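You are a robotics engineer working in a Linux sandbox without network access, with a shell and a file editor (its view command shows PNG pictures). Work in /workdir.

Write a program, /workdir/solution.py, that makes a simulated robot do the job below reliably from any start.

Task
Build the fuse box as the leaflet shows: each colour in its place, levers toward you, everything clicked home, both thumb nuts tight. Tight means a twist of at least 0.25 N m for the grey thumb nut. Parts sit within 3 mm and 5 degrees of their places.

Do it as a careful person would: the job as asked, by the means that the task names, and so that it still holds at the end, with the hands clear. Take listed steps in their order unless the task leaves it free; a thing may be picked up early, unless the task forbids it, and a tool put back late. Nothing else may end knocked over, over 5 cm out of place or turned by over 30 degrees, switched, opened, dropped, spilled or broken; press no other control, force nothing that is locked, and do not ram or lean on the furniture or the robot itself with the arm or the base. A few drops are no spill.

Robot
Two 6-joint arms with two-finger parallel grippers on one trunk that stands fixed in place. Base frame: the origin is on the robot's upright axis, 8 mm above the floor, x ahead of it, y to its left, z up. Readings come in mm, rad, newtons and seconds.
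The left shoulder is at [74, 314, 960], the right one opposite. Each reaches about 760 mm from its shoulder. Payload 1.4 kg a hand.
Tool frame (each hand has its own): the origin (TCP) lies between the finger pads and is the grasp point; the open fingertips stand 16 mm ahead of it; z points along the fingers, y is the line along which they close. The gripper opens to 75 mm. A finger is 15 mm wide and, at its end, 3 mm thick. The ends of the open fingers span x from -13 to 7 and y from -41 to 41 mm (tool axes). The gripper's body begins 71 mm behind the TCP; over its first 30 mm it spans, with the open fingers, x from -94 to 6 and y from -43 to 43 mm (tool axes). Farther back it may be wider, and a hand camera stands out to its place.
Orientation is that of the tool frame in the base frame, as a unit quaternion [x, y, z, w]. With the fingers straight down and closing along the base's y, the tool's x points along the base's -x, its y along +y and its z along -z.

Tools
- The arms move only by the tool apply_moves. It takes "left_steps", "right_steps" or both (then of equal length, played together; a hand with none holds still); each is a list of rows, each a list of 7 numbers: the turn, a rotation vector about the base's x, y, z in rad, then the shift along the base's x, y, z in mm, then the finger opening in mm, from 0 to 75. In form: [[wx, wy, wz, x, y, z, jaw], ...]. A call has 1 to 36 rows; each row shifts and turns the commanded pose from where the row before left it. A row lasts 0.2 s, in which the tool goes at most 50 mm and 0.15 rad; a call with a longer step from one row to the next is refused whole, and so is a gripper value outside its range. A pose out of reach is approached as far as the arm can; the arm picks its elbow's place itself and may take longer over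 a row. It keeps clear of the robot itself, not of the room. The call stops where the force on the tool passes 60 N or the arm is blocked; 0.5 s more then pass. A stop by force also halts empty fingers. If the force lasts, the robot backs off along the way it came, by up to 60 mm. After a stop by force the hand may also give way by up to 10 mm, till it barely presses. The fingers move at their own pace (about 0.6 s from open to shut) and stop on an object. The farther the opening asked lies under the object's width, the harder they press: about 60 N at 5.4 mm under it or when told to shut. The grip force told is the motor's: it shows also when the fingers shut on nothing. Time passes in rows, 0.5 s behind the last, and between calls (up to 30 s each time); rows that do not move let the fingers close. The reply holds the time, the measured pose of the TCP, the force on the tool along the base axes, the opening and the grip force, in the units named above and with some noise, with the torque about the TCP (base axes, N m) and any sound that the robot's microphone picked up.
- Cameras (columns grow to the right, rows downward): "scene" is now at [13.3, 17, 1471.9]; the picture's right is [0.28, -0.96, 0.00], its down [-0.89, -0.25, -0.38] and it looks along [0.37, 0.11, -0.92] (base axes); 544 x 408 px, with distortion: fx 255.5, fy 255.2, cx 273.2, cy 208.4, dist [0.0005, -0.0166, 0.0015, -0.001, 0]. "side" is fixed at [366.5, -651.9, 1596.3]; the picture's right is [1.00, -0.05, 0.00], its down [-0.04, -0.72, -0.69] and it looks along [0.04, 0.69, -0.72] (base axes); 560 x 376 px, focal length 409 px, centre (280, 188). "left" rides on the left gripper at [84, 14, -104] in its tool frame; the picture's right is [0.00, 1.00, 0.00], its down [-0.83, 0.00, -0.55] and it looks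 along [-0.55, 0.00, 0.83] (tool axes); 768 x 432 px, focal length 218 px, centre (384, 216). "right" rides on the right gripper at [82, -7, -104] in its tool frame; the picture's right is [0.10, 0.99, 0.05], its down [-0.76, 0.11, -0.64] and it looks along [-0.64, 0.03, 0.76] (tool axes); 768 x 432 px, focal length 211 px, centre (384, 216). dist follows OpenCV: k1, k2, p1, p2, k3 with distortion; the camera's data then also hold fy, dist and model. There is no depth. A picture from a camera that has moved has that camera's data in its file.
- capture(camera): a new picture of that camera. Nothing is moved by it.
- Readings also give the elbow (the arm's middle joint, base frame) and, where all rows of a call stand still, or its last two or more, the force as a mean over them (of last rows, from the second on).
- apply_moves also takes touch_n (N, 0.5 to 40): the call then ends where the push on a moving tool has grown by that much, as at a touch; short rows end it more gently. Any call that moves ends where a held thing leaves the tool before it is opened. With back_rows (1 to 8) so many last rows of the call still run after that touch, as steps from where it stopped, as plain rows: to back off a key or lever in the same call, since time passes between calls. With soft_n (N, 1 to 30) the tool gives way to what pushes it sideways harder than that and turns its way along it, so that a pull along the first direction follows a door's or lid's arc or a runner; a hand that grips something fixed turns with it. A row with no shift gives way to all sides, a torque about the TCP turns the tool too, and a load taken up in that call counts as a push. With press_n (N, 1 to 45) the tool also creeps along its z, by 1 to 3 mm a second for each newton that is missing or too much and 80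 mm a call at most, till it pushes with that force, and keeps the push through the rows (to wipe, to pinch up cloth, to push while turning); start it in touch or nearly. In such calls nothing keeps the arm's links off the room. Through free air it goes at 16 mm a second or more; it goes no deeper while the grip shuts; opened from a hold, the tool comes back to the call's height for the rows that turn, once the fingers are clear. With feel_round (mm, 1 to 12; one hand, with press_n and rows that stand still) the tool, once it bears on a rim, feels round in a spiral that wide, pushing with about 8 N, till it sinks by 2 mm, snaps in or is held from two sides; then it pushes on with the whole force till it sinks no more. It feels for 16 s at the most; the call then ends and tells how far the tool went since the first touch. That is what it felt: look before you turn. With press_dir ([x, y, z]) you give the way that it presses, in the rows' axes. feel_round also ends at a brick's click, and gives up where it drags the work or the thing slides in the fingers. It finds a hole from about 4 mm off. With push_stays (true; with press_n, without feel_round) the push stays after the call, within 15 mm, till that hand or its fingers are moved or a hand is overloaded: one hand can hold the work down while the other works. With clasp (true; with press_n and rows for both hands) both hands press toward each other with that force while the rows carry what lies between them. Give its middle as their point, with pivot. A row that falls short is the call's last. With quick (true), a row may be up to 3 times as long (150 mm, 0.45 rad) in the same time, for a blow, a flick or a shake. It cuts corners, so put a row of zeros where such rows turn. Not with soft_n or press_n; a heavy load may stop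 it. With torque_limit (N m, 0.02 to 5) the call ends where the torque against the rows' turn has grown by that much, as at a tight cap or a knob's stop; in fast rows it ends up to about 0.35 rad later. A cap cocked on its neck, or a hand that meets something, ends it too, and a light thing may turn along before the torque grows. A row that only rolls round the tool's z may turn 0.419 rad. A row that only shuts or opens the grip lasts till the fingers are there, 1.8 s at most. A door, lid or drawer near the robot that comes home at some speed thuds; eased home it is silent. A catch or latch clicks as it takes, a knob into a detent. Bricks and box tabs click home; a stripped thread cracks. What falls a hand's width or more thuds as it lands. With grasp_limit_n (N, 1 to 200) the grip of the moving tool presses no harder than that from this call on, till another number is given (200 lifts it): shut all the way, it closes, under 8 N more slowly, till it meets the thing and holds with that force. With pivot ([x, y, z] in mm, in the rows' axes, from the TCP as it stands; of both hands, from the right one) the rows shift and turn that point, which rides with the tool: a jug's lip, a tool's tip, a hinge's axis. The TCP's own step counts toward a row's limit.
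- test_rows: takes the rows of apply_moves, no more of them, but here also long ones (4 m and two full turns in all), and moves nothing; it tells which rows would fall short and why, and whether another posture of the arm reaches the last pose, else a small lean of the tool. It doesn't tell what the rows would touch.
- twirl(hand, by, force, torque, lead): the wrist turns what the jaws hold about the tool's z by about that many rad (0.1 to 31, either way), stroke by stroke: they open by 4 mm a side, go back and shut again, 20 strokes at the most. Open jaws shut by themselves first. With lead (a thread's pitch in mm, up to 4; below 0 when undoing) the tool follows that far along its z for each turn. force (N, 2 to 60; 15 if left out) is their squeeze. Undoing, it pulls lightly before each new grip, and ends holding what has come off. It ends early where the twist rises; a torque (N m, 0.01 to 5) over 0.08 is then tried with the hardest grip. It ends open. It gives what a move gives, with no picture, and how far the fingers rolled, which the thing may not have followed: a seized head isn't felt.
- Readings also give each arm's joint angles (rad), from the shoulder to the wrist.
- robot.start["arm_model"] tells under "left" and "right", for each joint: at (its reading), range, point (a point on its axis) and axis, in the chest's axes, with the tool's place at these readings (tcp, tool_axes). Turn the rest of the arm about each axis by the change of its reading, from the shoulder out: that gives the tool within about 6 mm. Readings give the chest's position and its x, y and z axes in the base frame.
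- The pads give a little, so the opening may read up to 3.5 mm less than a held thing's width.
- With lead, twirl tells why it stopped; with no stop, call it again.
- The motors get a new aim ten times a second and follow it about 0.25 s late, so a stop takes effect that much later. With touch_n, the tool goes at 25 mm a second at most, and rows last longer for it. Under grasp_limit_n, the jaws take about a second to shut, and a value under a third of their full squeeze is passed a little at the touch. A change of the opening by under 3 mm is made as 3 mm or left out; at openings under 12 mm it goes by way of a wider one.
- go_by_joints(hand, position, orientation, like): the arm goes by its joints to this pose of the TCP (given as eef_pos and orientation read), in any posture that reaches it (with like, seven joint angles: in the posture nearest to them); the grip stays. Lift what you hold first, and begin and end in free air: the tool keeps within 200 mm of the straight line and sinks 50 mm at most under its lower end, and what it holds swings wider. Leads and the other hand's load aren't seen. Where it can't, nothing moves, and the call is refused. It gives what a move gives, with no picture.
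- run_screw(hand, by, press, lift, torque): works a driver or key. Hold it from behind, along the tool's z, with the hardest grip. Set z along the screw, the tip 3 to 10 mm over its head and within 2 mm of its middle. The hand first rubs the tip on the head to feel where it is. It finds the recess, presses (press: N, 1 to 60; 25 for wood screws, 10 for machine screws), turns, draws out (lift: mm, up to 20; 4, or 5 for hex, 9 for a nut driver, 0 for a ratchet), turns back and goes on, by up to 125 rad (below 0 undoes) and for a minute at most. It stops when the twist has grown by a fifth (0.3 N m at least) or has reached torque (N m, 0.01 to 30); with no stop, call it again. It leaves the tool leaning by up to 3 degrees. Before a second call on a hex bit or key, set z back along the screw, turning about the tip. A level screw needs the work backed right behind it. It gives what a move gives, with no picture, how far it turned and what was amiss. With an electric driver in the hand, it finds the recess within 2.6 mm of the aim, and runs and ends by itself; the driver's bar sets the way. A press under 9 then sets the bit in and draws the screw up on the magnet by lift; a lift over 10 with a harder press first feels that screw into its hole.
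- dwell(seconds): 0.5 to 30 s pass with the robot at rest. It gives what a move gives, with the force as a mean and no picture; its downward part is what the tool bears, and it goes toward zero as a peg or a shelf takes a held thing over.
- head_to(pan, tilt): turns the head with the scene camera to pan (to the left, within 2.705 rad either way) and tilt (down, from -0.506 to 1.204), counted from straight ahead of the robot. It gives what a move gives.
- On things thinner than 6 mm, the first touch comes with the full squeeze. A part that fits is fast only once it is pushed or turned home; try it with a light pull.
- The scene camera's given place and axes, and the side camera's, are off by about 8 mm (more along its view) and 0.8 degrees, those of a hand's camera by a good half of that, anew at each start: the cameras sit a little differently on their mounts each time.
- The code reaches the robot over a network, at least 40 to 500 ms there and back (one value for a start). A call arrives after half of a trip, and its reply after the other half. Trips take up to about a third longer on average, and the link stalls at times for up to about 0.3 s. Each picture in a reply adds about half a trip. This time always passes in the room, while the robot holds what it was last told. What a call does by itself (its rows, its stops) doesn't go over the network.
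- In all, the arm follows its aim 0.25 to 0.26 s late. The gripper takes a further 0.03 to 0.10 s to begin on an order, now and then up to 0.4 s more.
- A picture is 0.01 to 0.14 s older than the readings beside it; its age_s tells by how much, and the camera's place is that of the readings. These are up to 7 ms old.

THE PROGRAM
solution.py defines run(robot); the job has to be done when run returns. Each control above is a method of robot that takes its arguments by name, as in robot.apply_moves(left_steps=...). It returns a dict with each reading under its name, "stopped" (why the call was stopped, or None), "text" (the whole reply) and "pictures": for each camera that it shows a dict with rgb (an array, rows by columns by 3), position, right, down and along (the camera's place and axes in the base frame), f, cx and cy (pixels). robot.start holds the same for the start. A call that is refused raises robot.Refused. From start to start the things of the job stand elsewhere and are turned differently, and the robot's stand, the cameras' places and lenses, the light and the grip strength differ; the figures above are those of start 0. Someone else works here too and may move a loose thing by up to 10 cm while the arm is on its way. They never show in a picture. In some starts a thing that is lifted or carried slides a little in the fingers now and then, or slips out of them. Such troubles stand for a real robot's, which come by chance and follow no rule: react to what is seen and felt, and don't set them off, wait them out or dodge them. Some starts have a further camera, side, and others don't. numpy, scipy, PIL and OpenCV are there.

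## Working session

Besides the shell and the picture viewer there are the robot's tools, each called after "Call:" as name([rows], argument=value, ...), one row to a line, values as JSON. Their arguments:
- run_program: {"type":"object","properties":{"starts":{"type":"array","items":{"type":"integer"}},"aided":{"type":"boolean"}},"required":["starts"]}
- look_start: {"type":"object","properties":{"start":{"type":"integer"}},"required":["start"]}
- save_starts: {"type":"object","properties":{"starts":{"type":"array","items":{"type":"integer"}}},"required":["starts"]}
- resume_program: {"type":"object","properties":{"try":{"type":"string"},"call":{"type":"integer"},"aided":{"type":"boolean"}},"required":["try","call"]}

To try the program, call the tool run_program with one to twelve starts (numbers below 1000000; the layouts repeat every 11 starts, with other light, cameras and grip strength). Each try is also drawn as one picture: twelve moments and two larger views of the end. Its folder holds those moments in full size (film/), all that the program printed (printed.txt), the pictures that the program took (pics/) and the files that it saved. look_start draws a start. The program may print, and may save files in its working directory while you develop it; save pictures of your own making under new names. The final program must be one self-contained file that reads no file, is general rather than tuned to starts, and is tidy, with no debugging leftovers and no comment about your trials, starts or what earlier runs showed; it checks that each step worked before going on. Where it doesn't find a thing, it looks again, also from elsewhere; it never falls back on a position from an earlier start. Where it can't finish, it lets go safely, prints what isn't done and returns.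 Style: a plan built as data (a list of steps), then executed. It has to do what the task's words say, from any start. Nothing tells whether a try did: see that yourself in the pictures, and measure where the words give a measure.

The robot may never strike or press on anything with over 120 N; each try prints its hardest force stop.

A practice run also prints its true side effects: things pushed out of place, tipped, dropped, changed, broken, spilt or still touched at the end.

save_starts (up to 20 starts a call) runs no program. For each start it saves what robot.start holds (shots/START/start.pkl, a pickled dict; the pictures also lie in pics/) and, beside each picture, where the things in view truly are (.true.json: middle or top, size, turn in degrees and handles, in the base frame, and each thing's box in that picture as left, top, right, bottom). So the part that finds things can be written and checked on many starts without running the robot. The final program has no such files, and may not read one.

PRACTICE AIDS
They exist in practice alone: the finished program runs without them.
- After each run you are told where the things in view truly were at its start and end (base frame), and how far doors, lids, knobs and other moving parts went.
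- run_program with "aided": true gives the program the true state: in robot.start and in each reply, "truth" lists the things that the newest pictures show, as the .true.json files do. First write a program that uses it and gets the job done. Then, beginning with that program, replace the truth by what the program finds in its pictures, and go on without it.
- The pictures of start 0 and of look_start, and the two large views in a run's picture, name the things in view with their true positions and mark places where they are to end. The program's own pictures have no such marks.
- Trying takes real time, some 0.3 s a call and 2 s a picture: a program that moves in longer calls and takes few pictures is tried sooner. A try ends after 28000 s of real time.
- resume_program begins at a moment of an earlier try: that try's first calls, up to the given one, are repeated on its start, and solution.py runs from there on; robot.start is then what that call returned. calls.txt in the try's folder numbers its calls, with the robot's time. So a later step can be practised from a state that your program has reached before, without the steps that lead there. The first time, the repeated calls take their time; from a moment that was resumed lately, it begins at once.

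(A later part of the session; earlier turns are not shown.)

```bash
cd /workdir && ls -la . src dev && wc -l src/*.py dev/*.py && cat src/a_head.py src/b_geom.py
```

```text
.:
total 72
drwxr-xr-x  9 agent agent  4096 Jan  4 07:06 .
drwxr-xr-x 22 root  root   4096 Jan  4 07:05 ..
drwxr-xr-x  2 agent agent  4096 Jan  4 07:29 dev
drwxr-xr-x  2 agent agent  4096 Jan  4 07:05 pics
drwxr-xr-x 24 agent agent  4096 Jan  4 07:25 runs
drwxr-xr-x 29 agent agent  4096 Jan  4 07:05 shots
-rw-r--r--  1 agent agent 34662 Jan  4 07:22 solution.py
drwxr-xr-x  2 agent agent  4096 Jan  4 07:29 src
drwxr-xr-x  3 agent agent  4096 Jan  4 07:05 start0
drwxr-xr-x  2 agent agent  4096 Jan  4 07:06 v

dev:
total 1580
drwxr-xr-x 2 agent agent    4096 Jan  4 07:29 .
drwxr-xr-x 9 agent agent    4096 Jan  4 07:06 ..
-rw-r--r-- 1 agent agent    4786 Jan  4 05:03 ba.py
-rw-r--r-- 1 agent agent    3219 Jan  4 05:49 base.py
-rw-r--r-- 1 agent agent    1905 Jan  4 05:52 bundle.py
-rw-r--r-- 1 agent agent 1419055 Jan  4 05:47 cal.pkl
-rw-r--r-- 1 agent agent    4658 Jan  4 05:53 cal2.pkl
-rw-r--r-- 1 agent agent    1336 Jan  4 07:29 cal9.py
-rw-r--r-- 1 agent agent    1165 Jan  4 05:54 data8.py
-rw-r--r-- 1 agent agent    2885 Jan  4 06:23 det8.py
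-rw-r--r-- 1 agent agent    1298 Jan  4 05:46 find0.py
-rw-r--r-- 1 agent agent    3355 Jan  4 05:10 fit.py
-rw-r--r-- 1 agent agent    3818 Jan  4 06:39 fit8.py
-rw-r--r-- 1 agent agent    3318 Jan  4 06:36 found1.pkl
-rw-r--r-- 1 agent agent    3318 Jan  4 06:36 found10.pkl
-rw-r--r-- 1 agent agent    3318 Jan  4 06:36 found3.pkl
-rw-r--r-- 1 agent agent    3318 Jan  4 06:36 found4.pkl
-rw-r--r-- 1 agent agent    3318 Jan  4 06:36 found6.pkl
-rw-r--r-- 1 agent agent    3318 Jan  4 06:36 found7.pkl
-rw-r--r-- 1 agent agent    2020 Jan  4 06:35 init8.py
-rw-r--r-- 1 agent agent    1014 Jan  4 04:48 kin.py
-rw-r--r-- 1 agent agent    1543 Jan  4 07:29 lib.py
-rw-r--r-- 1 agent agent    2009 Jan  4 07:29 lib_old.py
-rw-r--r-- 1 agent agent    6751 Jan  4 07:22 models0.py
-rw-r--r-- 1 agent agent    2422 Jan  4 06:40 params.pkl
-rw-r--r-- 1 agent agent    1162 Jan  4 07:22 rec.py
-rw-r--r-- 1 agent agent    1699 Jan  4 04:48 simple.py
-rw-r--r-- 1 agent agent    2318 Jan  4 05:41 simple2.py
-rw-r--r-- 1 agent agent   11673 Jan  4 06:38 st1.pkl
-rw-r--r-- 1 agent agent   11873 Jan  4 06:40 st10.pkl
-rw-r--r-- 1 agent agent   11867 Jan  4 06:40 st3.pkl
-rw-r--r-- 1 agent agent   11833 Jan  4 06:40 st4.pkl
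-rw-r--r-- 1 agent agent   11867 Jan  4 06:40 st6.pkl
-rw-r--r-- 1 agent agent   11867 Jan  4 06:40 st7.pkl

src:
total 72
drwxr-xr-x 2 agent agent  4096 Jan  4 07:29 .
drwxr-xr-x 9 agent agent  4096 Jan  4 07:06 ..
-rw-r--r-- 1 agent agent   710 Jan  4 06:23 a_head.py
-rw-r--r-- 1 agent agent  5937 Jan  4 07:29 b_geom.py
-rw-r--r-- 1 agent agent   977 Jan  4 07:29 c2_kinds.py
-rw-r--r-- 1 agent agent  6115 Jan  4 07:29 c_models.py
-rw-r--r-- 1 agent agent 11945 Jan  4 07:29 d_see.py
-rw-r--r-- 1 agent agent  3224 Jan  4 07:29 e_arm.py
-rw-r--r-- 1 agent agent  9200 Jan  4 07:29 f_find.py
-rw-r--r-- 1 agent agent 10513 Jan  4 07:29 g_world.py
   17 src/a_head.py
  159 src/b_geom.py
   26 src/c2_kinds.py
  121 src/c_models.py
  218 src/d_see.py
   64 src/e_arm.py
  165 src/f_find.py
  233 src/g_world.py
   45 dev/ba.py
   51 dev/base.py
   31 dev/bundle.py
   21 dev/cal9.py
   22 dev/data8.py
   47 dev/det8.py
   25 dev/find0.py
   51 dev/fit.py
   64 dev/fit8.py
   30 dev/init8.py
   19 dev/kin.py
   27 dev/lib.py
   34 dev/lib_old.py
   65 dev/models0.py
   22 dev/rec.py
   25 dev/simple.py
   37 dev/simple2.py
 1619 total
"""Builds the fuse box shown on the leaflet with a two-armed robot.

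Every thing is known as a solid model.  Models are drawn as a camera would see them and fitted
to the edges in its pictures, which gives the things' poses and corrects the arms' own readings.
The job is a list of steps (PLAN).  For each step a route of grasps is searched that brings the
part from where it lies to its place; the route is carried out by sight and touch, and checked.

Lengths are in mm.  A pose is a 4 x 4 matrix in the robot's base frame.
"""
import itertools
from dataclasses import dataclass, field
from functools import cache, cached_property

import cv2
import numpy as np
from scipy.spatial.transform import Rotation


# --------------------------------------------------------------------------------------------
# Poses and solids
# --------------------------------------------------------------------------------------------

UP = np.array([0.0, 0.0, 1.0])
DEG = np.pi / 180


def unit(v):
    return v / np.maximum(np.linalg.norm(v, axis=-1, keepdims=True), 1e-12)


def pose(R=None, p=(0, 0, 0)):
    T = np.eye(4)
    T[:3, 3] = p
    if R is not None:
        T[:3, :3] = R
    return T


def shift(x, y=None, z=None):
    return pose(p=x if y is None else (x, y, z))


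def spin(vector):
    return cv2.Rodrigues(np.asarray(vector, float))[0]


def turn(axis, degrees):
    return pose(spin(np.eye(3)['xyz'.index(axis)] * degrees * DEG))


def twist(v):
    """The pose of a shift (first three numbers) and a rotation vector (last three)."""
    return pose(spin(v[3:6]), v[:3])


def rotvec(R):
    return Rotation.from_matrix(R[:3, :3]).as_rotvec()


def inv(T):
    return pose(T[:3, :3].T, -T[:3, :3].T @ T[:3, 3])


def apply(T, points):
    return np.asarray(points, float) @ T[:3, :3].T + T[:3, 3]


def nudge(T, v):
    """T shifted and turned about its own origin, along the axes that it is given in."""
    return pose(spin(v[3:6]) @ T[:3, :3], T[:3, 3] + v[:3])


def gap(A, B):
    """The nudge that takes A to B."""
    return np.r_[B[:3, 3] - A[:3, 3], rotvec(B[:3, :3] @ A[:3, :3].T)]


def apart(A, B):
    """Distance in mm and angle in degrees between two poses."""
    v = gap(A, B)
    return np.linalg.norm(v[:3]), np.linalg.norm(v[3:]) / DEG


def screws(T):
    """Turns a small twist in T's own axes into a motion of all space: (shift of the origin, turn)."""
    R = T[:3, :3]
    return np.block([[R, np.cross(T[:3, 3], R.T).T], [0 * R, R]])


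def span(a):
    """A range, given as a pair or as its half width."""
    return (-a, a) if np.isscalar(a) else (min(a), max(a))


def oblong(x, y, z):
    (x0, x1), (y0, y1) = span(x), span(y)
    return np.array([[x0, y0, z], [x1, y0, z], [x1, y1, z], [x0, y1, z]], float)


def block(x, y, z, paint):
    """A solid is a pair of like rings of corners, and a paint."""
    return oblong(x, y, span(z)[0]), oblong(x, y, span(z)[1]), paint


def decal(x, y, z, paint):
    return block(x, y, (z, z + 0.06), paint)


def drum(x, y, radius, z, paint, sides=16):
    a = np.arange(sides) * 2 * np.pi / sides
    radius *= 2 / (1 + np.cos(np.pi / sides))
    ring = np.c_[x + radius * np.cos(a), y + radius * np.sin(a), np.zeros(sides)]
    return ring + z[0] * UP, ring + z[1] * UP, paint


def moved(T, solids):
    return [(apply(T, a), apply(T, b), paint) for a, b, paint in solids]


class Shape:
    """A rigid union of convex solids, with its faces (outward planes) and edges."""

    def __init__(self, solids, scale=1.0):
        self.solids = [(a * scale, b * scale, paint) for a, b, paint in solids]
        corners, planes, edges, paints = [], [], [], []
        self.first_corner, self.first_face = [0], [0]
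        for low, high, paint in self.solids:
            n, c, f = len(low), self.first_corner[-1], self.first_face[-1]
            i, j = np.arange(n), (np.arange(n) + 1) % n
            cap = np.cross(low[1] - low[0], low[2] - low[1])
            normal = unit(np.vstack([np.cross(low[j] - low, high - low), cap, cap]))
            on = np.vstack([low, low[0], high[0]])
            middle = (low + high).mean(0) / 2
            normal *= np.sign(((on - middle) * normal).sum(1))[:, None]
            planes.append(np.c_[normal, -(normal * on).sum(1)])
            corners += [low, high]
            edges += [np.c_[c + i, c + j, f + i, np.full(n, f + n)],
                      np.c_[c + n + i, c + n + j, f + i, np.full(n, f + n + 1)],
                      np.c_[c + j, c + n + j, f + i, f + j]]
            paints += [PAINT[paint]] * (n + 2)
            self.first_corner.append(c + 2 * n)
            self.first_face.append(f + n + 2)
        self.corners, self.planes, self.edges = np.vstack(corners), np.vstack(planes), np.vstack(edges)
        self.paints = np.array(paints)
        self.low, self.high = self.corners.min(0), self.corners.max(0)
        self.middle = (self.low + self.high) / 2
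        self.radius = np.linalg.norm(self.high - self.middle)
        lows = np.minimum.reduceat(self.corners, self.first_corner[:-1])
        highs = np.maximum.reduceat(self.corners, self.first_corner[:-1])
        thick = (highs - lows).min(1) > 0.5
        self.boxes = ((lows + highs)[thick] / 2, (highs - lows)[thick] / 2)


    def depth(self, points):
        """How far points lie inside the shape (below zero: about how far outside)."""
        heights = points @ self.planes[:, :3].T + self.planes[:, 3]
        return -np.maximum.reduceat(heights, self.first_face[:-1], axis=-1).min(-1)

    @cached_property
    def dots(self):
        """Points on the outside, with normals and paints.  Rare paints get more than their share."""
        found = []
        for (low, high, _), first in zip(self.solids, self.first_face):
            n = len(low)
            faces = [np.array([low[i], low[(i + 1) % n], high[(i + 1) % n], high[i]]) for i in range(n)]
            for f, ring in enumerate(faces + [low, high], first):
                found += [(ring[[0, i, i + 1]], f) for i in range(1, len(ring) - 1)]
        corners, face = map(np.array, zip(*found))
        area = np.linalg.norm(np.cross(corners[:, 1] - corners[:, 0], corners[:, 2] - corners[:, 0]), axis=1)
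        odds = area / np.bincount(self.paints[face], area)[self.paints[face]] ** 0.7
        chance = np.random.default_rng(0)
        pick = chance.choice(len(face), 600, p=odds / odds.sum())
        points = np.einsum('nk,nkc->nc', chance.dirichlet([1, 1, 1], 600), corners[pick])
        normals = self.planes[face[pick], :3]
        keep = np.flatnonzero(self.depth(points + 0.03 * normals) < 0)[:240]
        return points[keep], normals[keep], self.paints[face[pick]][keep]
```

```bash
cd /workdir && cat src/c_models.py src/c2_kinds.py
```

```text
# --------------------------------------------------------------------------------------------
# Models.  Each part is given as it stands in the finished box: x to the right, y away, z up.
# --------------------------------------------------------------------------------------------

PAINTS = dict(
    unknown=(140, 140, 140), white=(232, 230, 226), table=(108, 148, 118), wood=(212, 180, 140),
    oak=(150, 112, 78), mat=(70, 75, 84), steel=(180, 184, 196), grey=(158, 161, 168),
    slate=(122, 126, 134), ink=(80, 80, 82), black=(48, 48, 51), hand=(75, 75, 76),
    brass=(200, 172, 90), copper=(200, 135, 92), brown=(118, 75, 52), red=(190, 68, 68),
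    blue=(75, 110, 195), yellow=(230, 200, 85), green=(70, 148, 82), orange=(235, 140, 68))
PAINT = {name: number for number, name in enumerate(PAINTS)}

ROW = ['red', 'blue', 'yellow', 'blue', 'red', 'yellow', 'blue', 'green', 'orange']
PITCH = 17.4
BOARD_X, BOARD_Y, BOARD_Z, TABLE_Z = 415.2, (-106, 202.2), -2.8, -11.1
STUD_X, STUD_Y, STUD_TOP = 108.3, 55.6, 78.3
EARTH_Y = -61.0


def table_model():
    outline = np.array([[-640, -360, 0], [565, -360, 0], [565, 85, 0], [190, 420, 0], [-640, 420, 0]], float)
    return [(outline - 30 * UP, outline + TABLE_Z * UP, 'table'),
            (oblong((-290, 200), (240, 400), TABLE_Z), oblong((-290, 200), (300, 400), 300), 'unknown')]


def board_model():
    holders = [block((k * 53.5, k * 68.2), (y + j * 1.9, y + j * 5.3), (BOARD_Z, 7.9), 'oak')
               for k in (-1, 1) for j in (-1, 1) for y in (133.5, 183.6)]
    return [block(BOARD_X, BOARD_Y, (TABLE_Z, BOARD_Z), 'wood'), block(139.9, 96.1, (BOARD_Z, -1.8), 'mat')] + holders


def base_model():
    walls = (5, 22.3)
    solids = [block(123.79, 81.89, (-1.8, 5), 'white'), block(123.8, (-81.9, -78), walls, 'white'),
              block(29.4, (78, 81.9), walls, 'white'), block(96.4, 16.8, (10.4, 11.4), 'steel'),
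              block(53.7, (EARTH_Y - 5.9, EARTH_Y + 5.9), (5, 17), 'grey')]
    for k in (-1, 1):
        solids += [block((k * 119.9, k * 123.8), 78, walls, 'white'),
                   block((k * 57.5, k * 123.8), (78, 81.9), walls, 'white'),
                   block((k * 96.4, k * 103.5), 18.7, (5, 25.7), 'grey'),
                   block((k * 53.7, k * 58), (EARTH_Y - 7.4, EARTH_Y + 7.4), (5, 25.6), 'grey'),
                   drum(k * STUD_X, STUD_Y, 6.7, (5, 62.3), 'white'),
                   drum(k * STUD_X, STUD_Y, 2.3, (62.3, STUD_TOP), 'brass', 8)]
        solids += [block((k * 38.9, k * 47.9), (EARTH_Y + j * 6.4, EARTH_Y + j * 8.8), (5, 21.8), 'grey')
                   for j in (-1, 1)]
        solids += [decal((x - 0.63, x + 0.63), (k * 24.8, k * 40.9), 7.2, 'ink') for x in np.arange(-3.5, 5) * PITCH]
    return solids + [decal((x - 7.5, x + 7.5), 2.7, 11.4, 'black') for x in np.arange(-3, 4) * 28.95]


def housing(half, colour, pocket):
    """The body that all devices on the rail share; `pocket` is where the busbars' teeth go in."""
    solids = [block(half, 43.5, (5.2, 42.6), 'white'), block(half, 21.6, (42.6, 64), 'white'),
              decal(half, (3, 21.6), 64, colour), block(half, (21.6, 21.66), (56.4, 64), colour)]
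    for k in (-1, 1):
        solids.append(block(half, (k * 17.3, k * 43.5), (0, 5.2), 'white'))
        if pocket is not None:
            solids.append(decal((pocket - 3.8, pocket + 3.8), (k * 37.6, k * 40.5), 42.6, 'black'))
    return solids


def breaker_model(colour, lever_top):
    return housing(8.35, colour, None if colour == 'orange' else 0) + [
        decal(6.3, (-16.3, -2), 64, 'black'), block(5.4, (-15, -9), (64, lever_top), colour)]


def switch_model():
    return housing(17, 'black', PITCH / 2) + [
        decal((-15, -2.4), (-16.3, -2), 64, 'black'), block((-14.1, -3.3), (-15, -9), (64, 71.3), 'black')]


def busbar_model(colour):
    teeth = [block((x - 2.7, x + 2.7), 0.65, (-8, 0), 'copper') for x in np.arange(-4, 5) * PITCH]
    return [block(77.9, 2.75, (0, 10.5), colour)] + teeth


def earth_model():
    return [block(53, 5.5, (0, 10.7), 'green'), block(48.4, 3.9, (10.7, 15), 'brass')]


def grommet_model():
    return [block(13.7, 2.9, (0, 16.1), 'black')] + [block(17.2, (k * 2.9, k * 5.6), (0, 16.2), 'black')
                                                     for k in (-1, 1)]


def strip_model():
    fields = [(-5.5, -3.5, 'ink')] + [(i - 3.5, i - 2.5, colour) for i, colour in enumerate(ROW)]
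    return [block(95.7, 7.7, (0, 9.8), 'white')] + [
        decal((a * PITCH + 1.1, b * PITCH - 1.1), (1.3, 6.6), 9.8, colour) for a, b, colour in fields]


def nut_model():
    return [drum(0, 0, 13, (6.3, 17), 'slate'), drum(0, 0, 8, (0, 6.3), 'slate', 12),
            drum(0, 0, 2.6, (17, 17.06), 'black', 8)]


def cover_model():
    solids, top, rim = [], (40, 42.9), (42.9, 45.7)
    for k in (-1, 1):
        solids += [block(124, (k * 21.8, k * 81.9), top, 'white'), block((k * 95.7, k * 124), 21.8, top, 'white'),
                   block(124, (k * 79, k * 81.9), (0, 40), 'white'), block((k * 121, k * 124), 79, (0, 40), 'white'),
                   block((k * 109.2, k * 119.5), (-38.1, 12.7), (42.9, 57), 'grey'),
                   block(98.8, (-46.6 + k * 8, -46.6 + k * 10.8), rim, 'white'),
                   block((k * 96, k * 98.8), (-54.6, -38.6), rim, 'white'),
                   drum(k * STUD_X, STUD_Y, 3.9, (42.9, 42.96), 'ink', 8)]
    return solids


def fingers_model(opening, levels):
    """The fingers between some of their cross sections, which are counted from the tip."""
    sections = [(14.8, (-5.9, 5.8), 0.1, 2.4), (1.8, (-17.5, 7.6), 0.15, 3.4), (-16, (-32.4, 7.6), 1, 7.2),
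                (-40, (-51.5, 8.4), 1.9, 16.5), (-64, (-76, 8.4), 3, 25)]
    rings = {k: [oblong(x, (k * (opening / 2 + inner), k * (opening / 2 + outer)), z)
                 for z, x, inner, outer in sections] for k in (-1, 1)}
    return [(ring[i + 1], ring[i], 'hand') for ring in rings.values() for i in levels]


def palm_model(opening):
    return fingers_model(opening, [3]) + [block((-94, 8), 45, (-92, -62), 'hand'),
                                          drum(-44, 0, 29, (-195, -92), 'hand')]


@dataclass
class Kind:
    solids: list
    count: int = 1
    paint: str = None
    rests: tuple = ()


UPRIGHT = [np.eye(4)]
ON_SIDE = UPRIGHT * 2 + [turn('y', 90), turn('y', -90)]
ON_FLANK = UPRIGHT * 2 + [turn('x', 90), turn('x', -90)]
KINDS = {
    'board': Kind(board_model()), 'base': Kind(base_model()),
    'cover': Kind(cover_model(), 1, 'white', UPRIGHT),
    **{colour: Kind(breaker_model(colour, top), ROW.count(colour), colour, ON_SIDE)
       for colour, top in dict(red=70.6, blue=69.6, yellow=68.6, green=67.6, orange=66.7).items()},
    'switch': Kind(switch_model(), 1, 'white', ON_SIDE),
    'blue busbar': Kind(busbar_model('blue'), 1, 'blue', ON_FLANK),
    'brown busbar': Kind(busbar_model('brown'), 1, 'brown', ON_FLANK),
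    'earth bar': Kind(earth_model(), 1, 'green', ON_FLANK),
    'grommet': Kind(grommet_model(), 2, 'black', ON_FLANK),
    'strip': Kind(strip_model(), 1, 'white', UPRIGHT),
    'nut': Kind(nut_model(), 2, 'slate', UPRIGHT),
}
```

```bash
cd /workdir && cat src/d_see.py src/e_arm.py
```

```text
# --------------------------------------------------------------------------------------------
# Drawing models and fitting them to pictures
# --------------------------------------------------------------------------------------------

class View:
    """A picture without distortion and the pose of its camera (x right, y down, z ahead)."""

    def __init__(self, picture):
        rgb = np.asarray(picture['rgb'])
        self.f, self.centre = picture['f'], np.array([picture['cx'], picture['cy']])
        if picture.get('dist') is not None:
            cx, cy = self.centre - 0.5
            given = np.array([[self.f, 0, cx], [0, picture.get('fy', self.f), cy], [0, 0, 1]])
            plain = np.array([[self.f, 0, cx], [0, self.f, cy], [0, 0, 1]])
            rgb = cv2.undistort(rgb, given, np.asarray(picture['dist'], float), None, plain)
        self.rgb = rgb.astype(np.float32)
        self.palette = np.array(list(PAINTS.values()), np.float32)
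        self.size = np.array(rgb.shape[1::-1])
        axes = np.c_[picture['right'], picture['down'], picture['along']]
        self.told = pose(Rotation.from_matrix(axes).as_matrix(), picture['position'])
        self.pose = self.told

    def pixels(self, local):
        return local[..., :2] / np.maximum(local[..., 2:], 1e-3) * self.f + self.centre

    def project(self, points):
        return self.pixels(apply(inv(self.pose), points))

    def shows(self, point):
        local = apply(inv(self.pose), point)
        return local[2] > 30 and (abs(self.pixels(local) - self.centre) < self.size * 0.55).all()

    def on_level(self, pixels, z):
        """Where the rays through these pixels meet the level z."""
        flat = (np.asarray(pixels, float) - self.centre) / self.f
        ray = np.concatenate([flat, np.ones_like(flat[..., :1])], -1) @ self.pose[:3, :3].T
        return self.pose[:3, 3] + ray * (z - self.pose[2, 3]) / np.minimum(ray[..., 2:], -1e-3)

    def window(self, items, margin):
        """The part of the picture that holds the items, as two corners."""
        local = np.vstack([apply(inv(self.pose) @ T, shape.corners) for shape, T in items])
        pixels = self.pixels(local)
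        low = np.clip(np.floor(pixels.min(0) - margin), 0, self.size - 2)
        high = np.clip(np.ceil(pixels.max(0) + margin), low + 2, self.size)
        return low.astype(int), high.astype(int)


class Drawing:
    """Items (shape, pose) as a view would show them: the face seen in each pixel, and colours."""

    def __init__(self, view, items, window=None, fine=2):
        self.view, self.items, self.fine = view, items, fine
        self.low, high = window or (np.zeros(2, int), view.size)
        size = (high - self.low) * fine
        rays = [((self.low[k] + (np.arange(size[k]) + 0.5) / fine - view.centre[k]) / view.f)
                .astype(np.float32) for k in (0, 1)]
        nearness = np.zeros(size[::-1], np.int32)
        base = np.zeros(size[::-1], np.int32)
        colours, self.first = [view.palette[:1]], [1]
        for shape, T in items:
            self._draw(shape, inv(view.pose) @ T, rays, nearness, base)
            rise = shape.planes[:, :3] @ T[2, :3] * (shape.paints != PAINT['hand'])
            colours.append(view.palette[shape.paints] * (0.58 + np.where(rise > 0, 0.42, 0.15) * rise)[:, None])
            self.first.append(self.first[-1] + len(shape.planes))
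        self.face, self.nearness = base + (nearness & 31), nearness.view(np.float32)
        self.paint = np.concatenate([[0]] + [shape.paints for shape, _ in items])
        image = np.take(np.vstack(colours).astype(np.uint8), self.face, axis=0)
        image = cv2.resize(image, tuple(high - self.low), interpolation=cv2.INTER_AREA)
        self.rgb = cv2.GaussianBlur(image.astype(np.float32), (0, 0), 0.6)

    def _draw(self, shape, M, rays, nearness, base):
        """Casts rays at each solid.  The low bits of an inverse depth hold the face's number."""
        local = apply(M, shape.corners)
        pixels = (self.view.pixels(local) - self.low) * self.fine
        starts, size = shape.first_corner[:-1], nearness.shape[::-1]
        lows = np.clip(np.minimum.reduceat(pixels, starts) - 1, 0, size).astype(int)
        highs = np.clip(np.maximum.reduceat(pixels, starts) + 1, 0, size).astype(int)
        normal = shape.planes[:, :3] @ M[:3, :3].T
        offset = shape.planes[:, 3] - normal @ M[:3, 3]
        slope = (-normal / np.where(abs(offset) < 1e-3, 1e-3, offset)[:, None]).astype(np.float32)
        shown = (highs > lows).all(1) & (np.maximum.reduceat(local[:, 2], starts) > 5)
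        for s in np.flatnonzero(shown):
            (u0, v0), (u1, v1), f0 = lows[s], highs[s], shape.first_face[s]
            across, down = rays[0][u0:u1], rays[1][v0:v1, None]
            enter, leave = None, np.float32(0)
            for f in range(f0, shape.first_face[s + 1]):
                level = slope[f, 0] * across + (slope[f, 1] * down + slope[f, 2])
                if offset[f] > 0:
                    level = level.view(np.int32) & ~31 | (f - f0)
                    enter = level if enter is None else np.minimum(enter, level, out=enter)
                else:
                    leave = np.maximum(level, leave, out=level)
            if enter is not None:
                hit = (enter.view(np.float32) > leave) & (enter > nearness[v0:v1, u0:u1])
                np.copyto(nearness[v0:v1, u0:u1], enter, where=hit)
                np.copyto(base[v0:v1, u0:u1], self.first[-1] + f0, where=hit)

    def face_at(self, pixels):
        at = np.clip((pixels - self.low) * self.fine, 0, np.array(self.face.shape[::-1]) - 1).astype(int)
        return self.face[at[..., 1], at[..., 0]]

    def mask(self, index):
        face = self.face[::self.fine, ::self.fine]
        return (face >= self.first[index]) & (face < self.first[index + 1])


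def sample(image, pixels):
    pixels = (pixels - 0.5).astype(np.float32)
    return cv2.remap(image, pixels[..., 0], pixels[..., 1], cv2.INTER_LINEAR, borderMode=cv2.BORDER_REPLICATE)


def slopes(image, pixels, normal, reach):
    """The change of brightness and hue along short lines that cross edges."""
    line = pixels[:, None] + np.arange(-reach - 0.5, reach + 1)[:, None] * normal[:, None]
    along = normal[:, None, ::-1] * [1, -1]
    profile = sum(sample(image, line + k * along) for k in (-1, 0, 1)) / 3
    return np.diff(np.log(profile + 25), axis=1) @ HUE_AXES


HUE_AXES = np.array([[0.58, 0.58, 0.58], [0.9, -0.9, 0], [0.5, 0.5, -1.0]], np.float32).T
TAPER = np.array([0.15, 0.55, 0.9, 1, 0.9, 0.55, 0.15], np.float32)


class Edges:
    """Points on an item's drawn edges, each with the three likeliest places of it in the picture."""

    def __init__(self, drawing, index, reach, spacing=3.0):
        self.view, self.reach = drawing.view, reach
        view = drawing.view
        shape, T = drawing.items[index]
        M = inv(view.pose) @ T
        local = apply(M, shape.corners)
        facing = shape.planes @ inv(M)[:, 3] > 0
        edges = shape.edges[facing[shape.edges[:, 2:]].any(1)]
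        a, b = local[edges[:, 0]], local[edges[:, 1]]
        length = np.linalg.norm(np.cross(b - a, unit(a + b)), axis=1) * view.f / np.maximum((a + b)[:, 2] / 2, 60)
        count = np.maximum(np.round(length / spacing), length > 1.2).astype(int)
        edges = np.repeat(edges, count, axis=0)
        share = (np.arange(len(edges)) - np.repeat(np.cumsum(count) - count, count) + 0.5) / np.repeat(count, count)
        a, b = local[edges[:, 0]], local[edges[:, 1]]
        at = a + share[:, None] * (b - a)
        pixels = view.pixels(at)
        normal = unit(view.pixels(at + 0.01 * unit(b - a)) - pixels)[:, ::-1] * [1, -1]
        sides = [drawing.face_at(pixels + k * 0.6 * normal) - drawing.first[index] for k in (-1, 1)]
        keep = (at[:, 2] > 15) & (pixels > 4).all(1) & (pixels < view.size - 4).all(1) & (sides[0] != sides[1])
        keep &= np.any([side == edges[:, k] for side in sides for k in (2, 3)], axis=0)
        keep = np.flatnonzero(keep)
        if len(keep):
            drawn = slopes(drawing.rgb, pixels[keep] - drawing.low, normal[keep], 4)
            strength = np.linalg.norm(drawn, axis=2)
            clear = strength[:, 3:6].max(1) > np.maximum(0.05, 0.45 * strength[:, 2:7].max(1))
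            keep, drawn = keep[clear], drawn[clear]
        self.ends, self.share = edges[keep, :2], share[keep, None]
        self.points = shape.corners[self.ends[:, 0]] * (1 - self.share) + shape.corners[self.ends[:, 1]] * self.share
        self.normal, self.pixels = normal[keep], pixels[keep]
        self.places = self.trust = np.zeros((0, 3))
        if len(keep):
            self._match(drawn, slopes(view.rgb, self.pixels, self.normal, reach + 4))

    def _match(self, drawn, seen):
        model = drawn[:, 1:-1]
        power = np.einsum('ntc,ntc,t->n', model, model, TAPER)[:, None]

        def likeness(profile):
            parts = np.lib.stride_tricks.sliding_window_view(profile, 7, axis=1)
            energy = np.einsum('ndct,ndct,t->nd', parts, parts, TAPER)
            return np.einsum('ndct,ntc->nd', parts, model * TAPER[:, None]), energy

        def summit(c):
            bend = np.minimum(c[:, :-2] - 2 * c[:, 1:-1] + c[:, 2:], -1e-6)
            return np.clip((c[:, :-2] - c[:, 2:]) / (2 * bend), -0.8, 0.8)

        c, energy = likeness(seen)
        inner = c[:, 1:-1]
        agree = np.clip(inner / np.sqrt(power * (energy[:, 1:-1] + 0.002)), 0, 1)
        trust = agree ** 3 * np.clip(inner / power / 0.5, 0, 1) * np.clip(inner / np.sqrt(power) / 0.15, 0, 1)
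        trust *= (inner >= c[:, :-2]) & (inner > c[:, 2:])
        places = np.arange(inner.shape[1]) - inner.shape[1] // 2 + summit(c) - summit(likeness(drawn)[0])
        best = np.argsort(-trust, axis=1)[:, :3]
        self.trust = np.take_along_axis(trust, best, 1)
        self.places = np.take_along_axis(places, best, 1) + (self.pixels * self.normal).sum(1)[:, None]

    def misses(self, T, slack):
        """For a pose of the item: each point's miss, its weight, and its gradient by a twist of the item."""
        M = inv(self.view.pose) @ T
        local = apply(M, self.points)
        depth = np.maximum(local[:, 2:], 5)
        off = self.places - (self.view.pixels(local) * self.normal).sum(1)[:, None]
        odds = self.trust * np.exp(-0.5 * (off / slack) ** 2)
        total = odds.sum(1)
        miss = (odds * off).sum(1) / (total + 1e-9)
        weight = (odds * self.trust).sum(1) / (total + 0.1)
        slope = np.c_[self.normal, -(self.normal * local[:, :2] / depth).sum(1)] * self.view.f / depth @ M[:3, :3]
        return miss, weight, np.c_[slope, np.cross(self.points, slope)]


EDGE_NOISE = 1.2    # px; wide, because neighbouring points of an edge err together


def adjust(edge_sets, poses, expected, covariance):
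    """Twists the poses so that the edges (a list for each pose) fall on their places.

    The twists are a priori as expected, within the covariance.  Returns them, the information
    that the pictures hold on them, and for each pose the share of its edges that were found.
    """
    x, prior = np.zeros(6 * len(poses)), np.linalg.inv(covariance)
    for stage in (1, 0.85, 0.7, 0.55, 0.4, 0.2, 0, 0):
        information, pull, support = np.zeros_like(prior), np.zeros_like(x), np.zeros(len(poses))
        for i, (sets, T) in enumerate(zip(edge_sets, poses)):
            own = slice(6 * i, 6 * i + 6)
            for edges in sets:
                miss, weight, slope = edges.misses(T @ twist(x[own]), 0.7 * (0.85 * edges.reach) ** stage)
                information[own, own] += slope.T @ (slope * weight[:, None]) / EDGE_NOISE ** 2
                pull[own] += slope.T @ (weight * miss) / EDGE_NOISE ** 2
                support[i] += weight.sum() / (sum(len(e.points) for e in sets) + 5)
        x = x + np.linalg.solve(information + prior, pull - prior @ (x - expected))
    return x, information, support

# --------------------------------------------------------------------------------------------
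# The arms' geometry
# --------------------------------------------------------------------------------------------

SIDES = ('left', 'right')
ROOT = {'left': np.array([60, 300, 959.9]), 'right': np.array([60, -300, 959.9])}
UPPER, FORE, BEND, LINK = 264.0, np.hypot(60, 245), np.arctan2(60, 245), 74.0
WRIST = np.array([-44.0, 0.0, -166.3])      # the wrist's centre in the tool frame
LOWEST = np.array([-2.58, -1.535, 0.035, -1.535, 0.035, -2.059])
HIGHEST = np.array([2.58, 2.059, 3.054, 1.535, 3.106, 2.059])


def dot(a, b):
    return (a * b).sum(-1)


def joints(side, T, bends=0):
    """The joint angles for tool poses, and how far (about mm) these lie within the arm's reach."""
    x, z = T[..., :3, 0], T[..., :3, 2]
    wrist = T[..., :3, 3] + T[..., :3, :3] @ WRIST - ROOT[side]
    out = unit(wrist * [1, 1, 0])
    lean = np.arctan2(dot(z, out), z[..., 2]) % (2 * np.pi)
    r, h = dot(wrist, out) - 20 - LINK * np.sin(lean), wrist[..., 2] - LINK * np.cos(lean)
    elbow = np.arccos(np.clip((r * r + h * h - UPPER ** 2 - FORE ** 2) / (2 * UPPER * FORE), -1, 1))
    shoulder = np.arctan2(r, h) - np.arctan2(FORE * np.sin(elbow), UPPER + FORE * np.cos(elbow))
    hinge = np.cos(lean)[..., None] * out - np.sin(lean)[..., None] * UP
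    q = np.stack([np.arctan2(out[..., 1], out[..., 0]), shoulder, elbow + BEND, lean - shoulder - elbow - BEND,
                  np.arccos(np.clip(dot(z, np.cross(UP, out)), -1, 1)),
                  np.arctan2(dot(np.cross(hinge, x), z), dot(hinge, x))], -1) - bends
    return q, np.minimum(UPPER + FORE - np.hypot(r, h), 150 * np.minimum(q - LOWEST, HIGHEST - q).min(-1))


def linkage(side, q):
    """For joint angles: the tool's pose, and a point on each joint's axis and that axis."""
    q = np.moveaxis(np.asarray(q, float), -1, 0)[..., None]
    out = np.concatenate([np.cos(q[0]), np.sin(q[0]), 0 * q[0]], -1)
    across = np.cross(UP, out)

    def toward(angle):
        return np.sin(angle) * out + np.cos(angle) * UP

    lean = q[1] + q[2] + q[3]
    shoulder = ROOT[side] + 20 * out
    elbow = shoulder + UPPER * toward(q[1])
    fore = elbow + FORE * toward(q[1] + q[2] - BEND)
    wrist = fore + LINK * toward(lean)
    hinge = toward(lean + np.pi / 2)
    z = np.sin(q[4]) * toward(lean) + np.cos(q[4]) * across
    x = np.cos(q[5]) * hinge + np.sin(q[5]) * np.cross(z, hinge)
    T = np.zeros(out.shape[:-1] + (4, 4))
    T[..., :3, :3], T[..., 3, 3] = np.stack([x, np.cross(z, x), z], -1), 1
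    T[..., :3, 3] = wrist - T[..., :3, :3] @ WRIST
    points = np.stack([ROOT[side] + 0 * out, shoulder, elbow, fore, wrist, wrist], -2)
    return T, points, np.stack([UP + 0 * out, across, across, across, hinge, z], -2)


def torques(side, q):
    """About the torque of the arm's own weight on each joint, in N m."""
    T, points, axes = linkage(side, q)
    masses = [(1.2, 1, points[1:3].mean(0)), (0.9, 2, points[2:4].mean(0)), (0.5, 3, points[3:5].mean(0)),
              (0.75, 5, apply(T, [-40, 0, -105]))]
    return sum(dot(axes, np.cross(centre - points, -UP)) * kg * 0.00981 * (np.arange(6) <= last)
               for kg, last, centre in masses)
```

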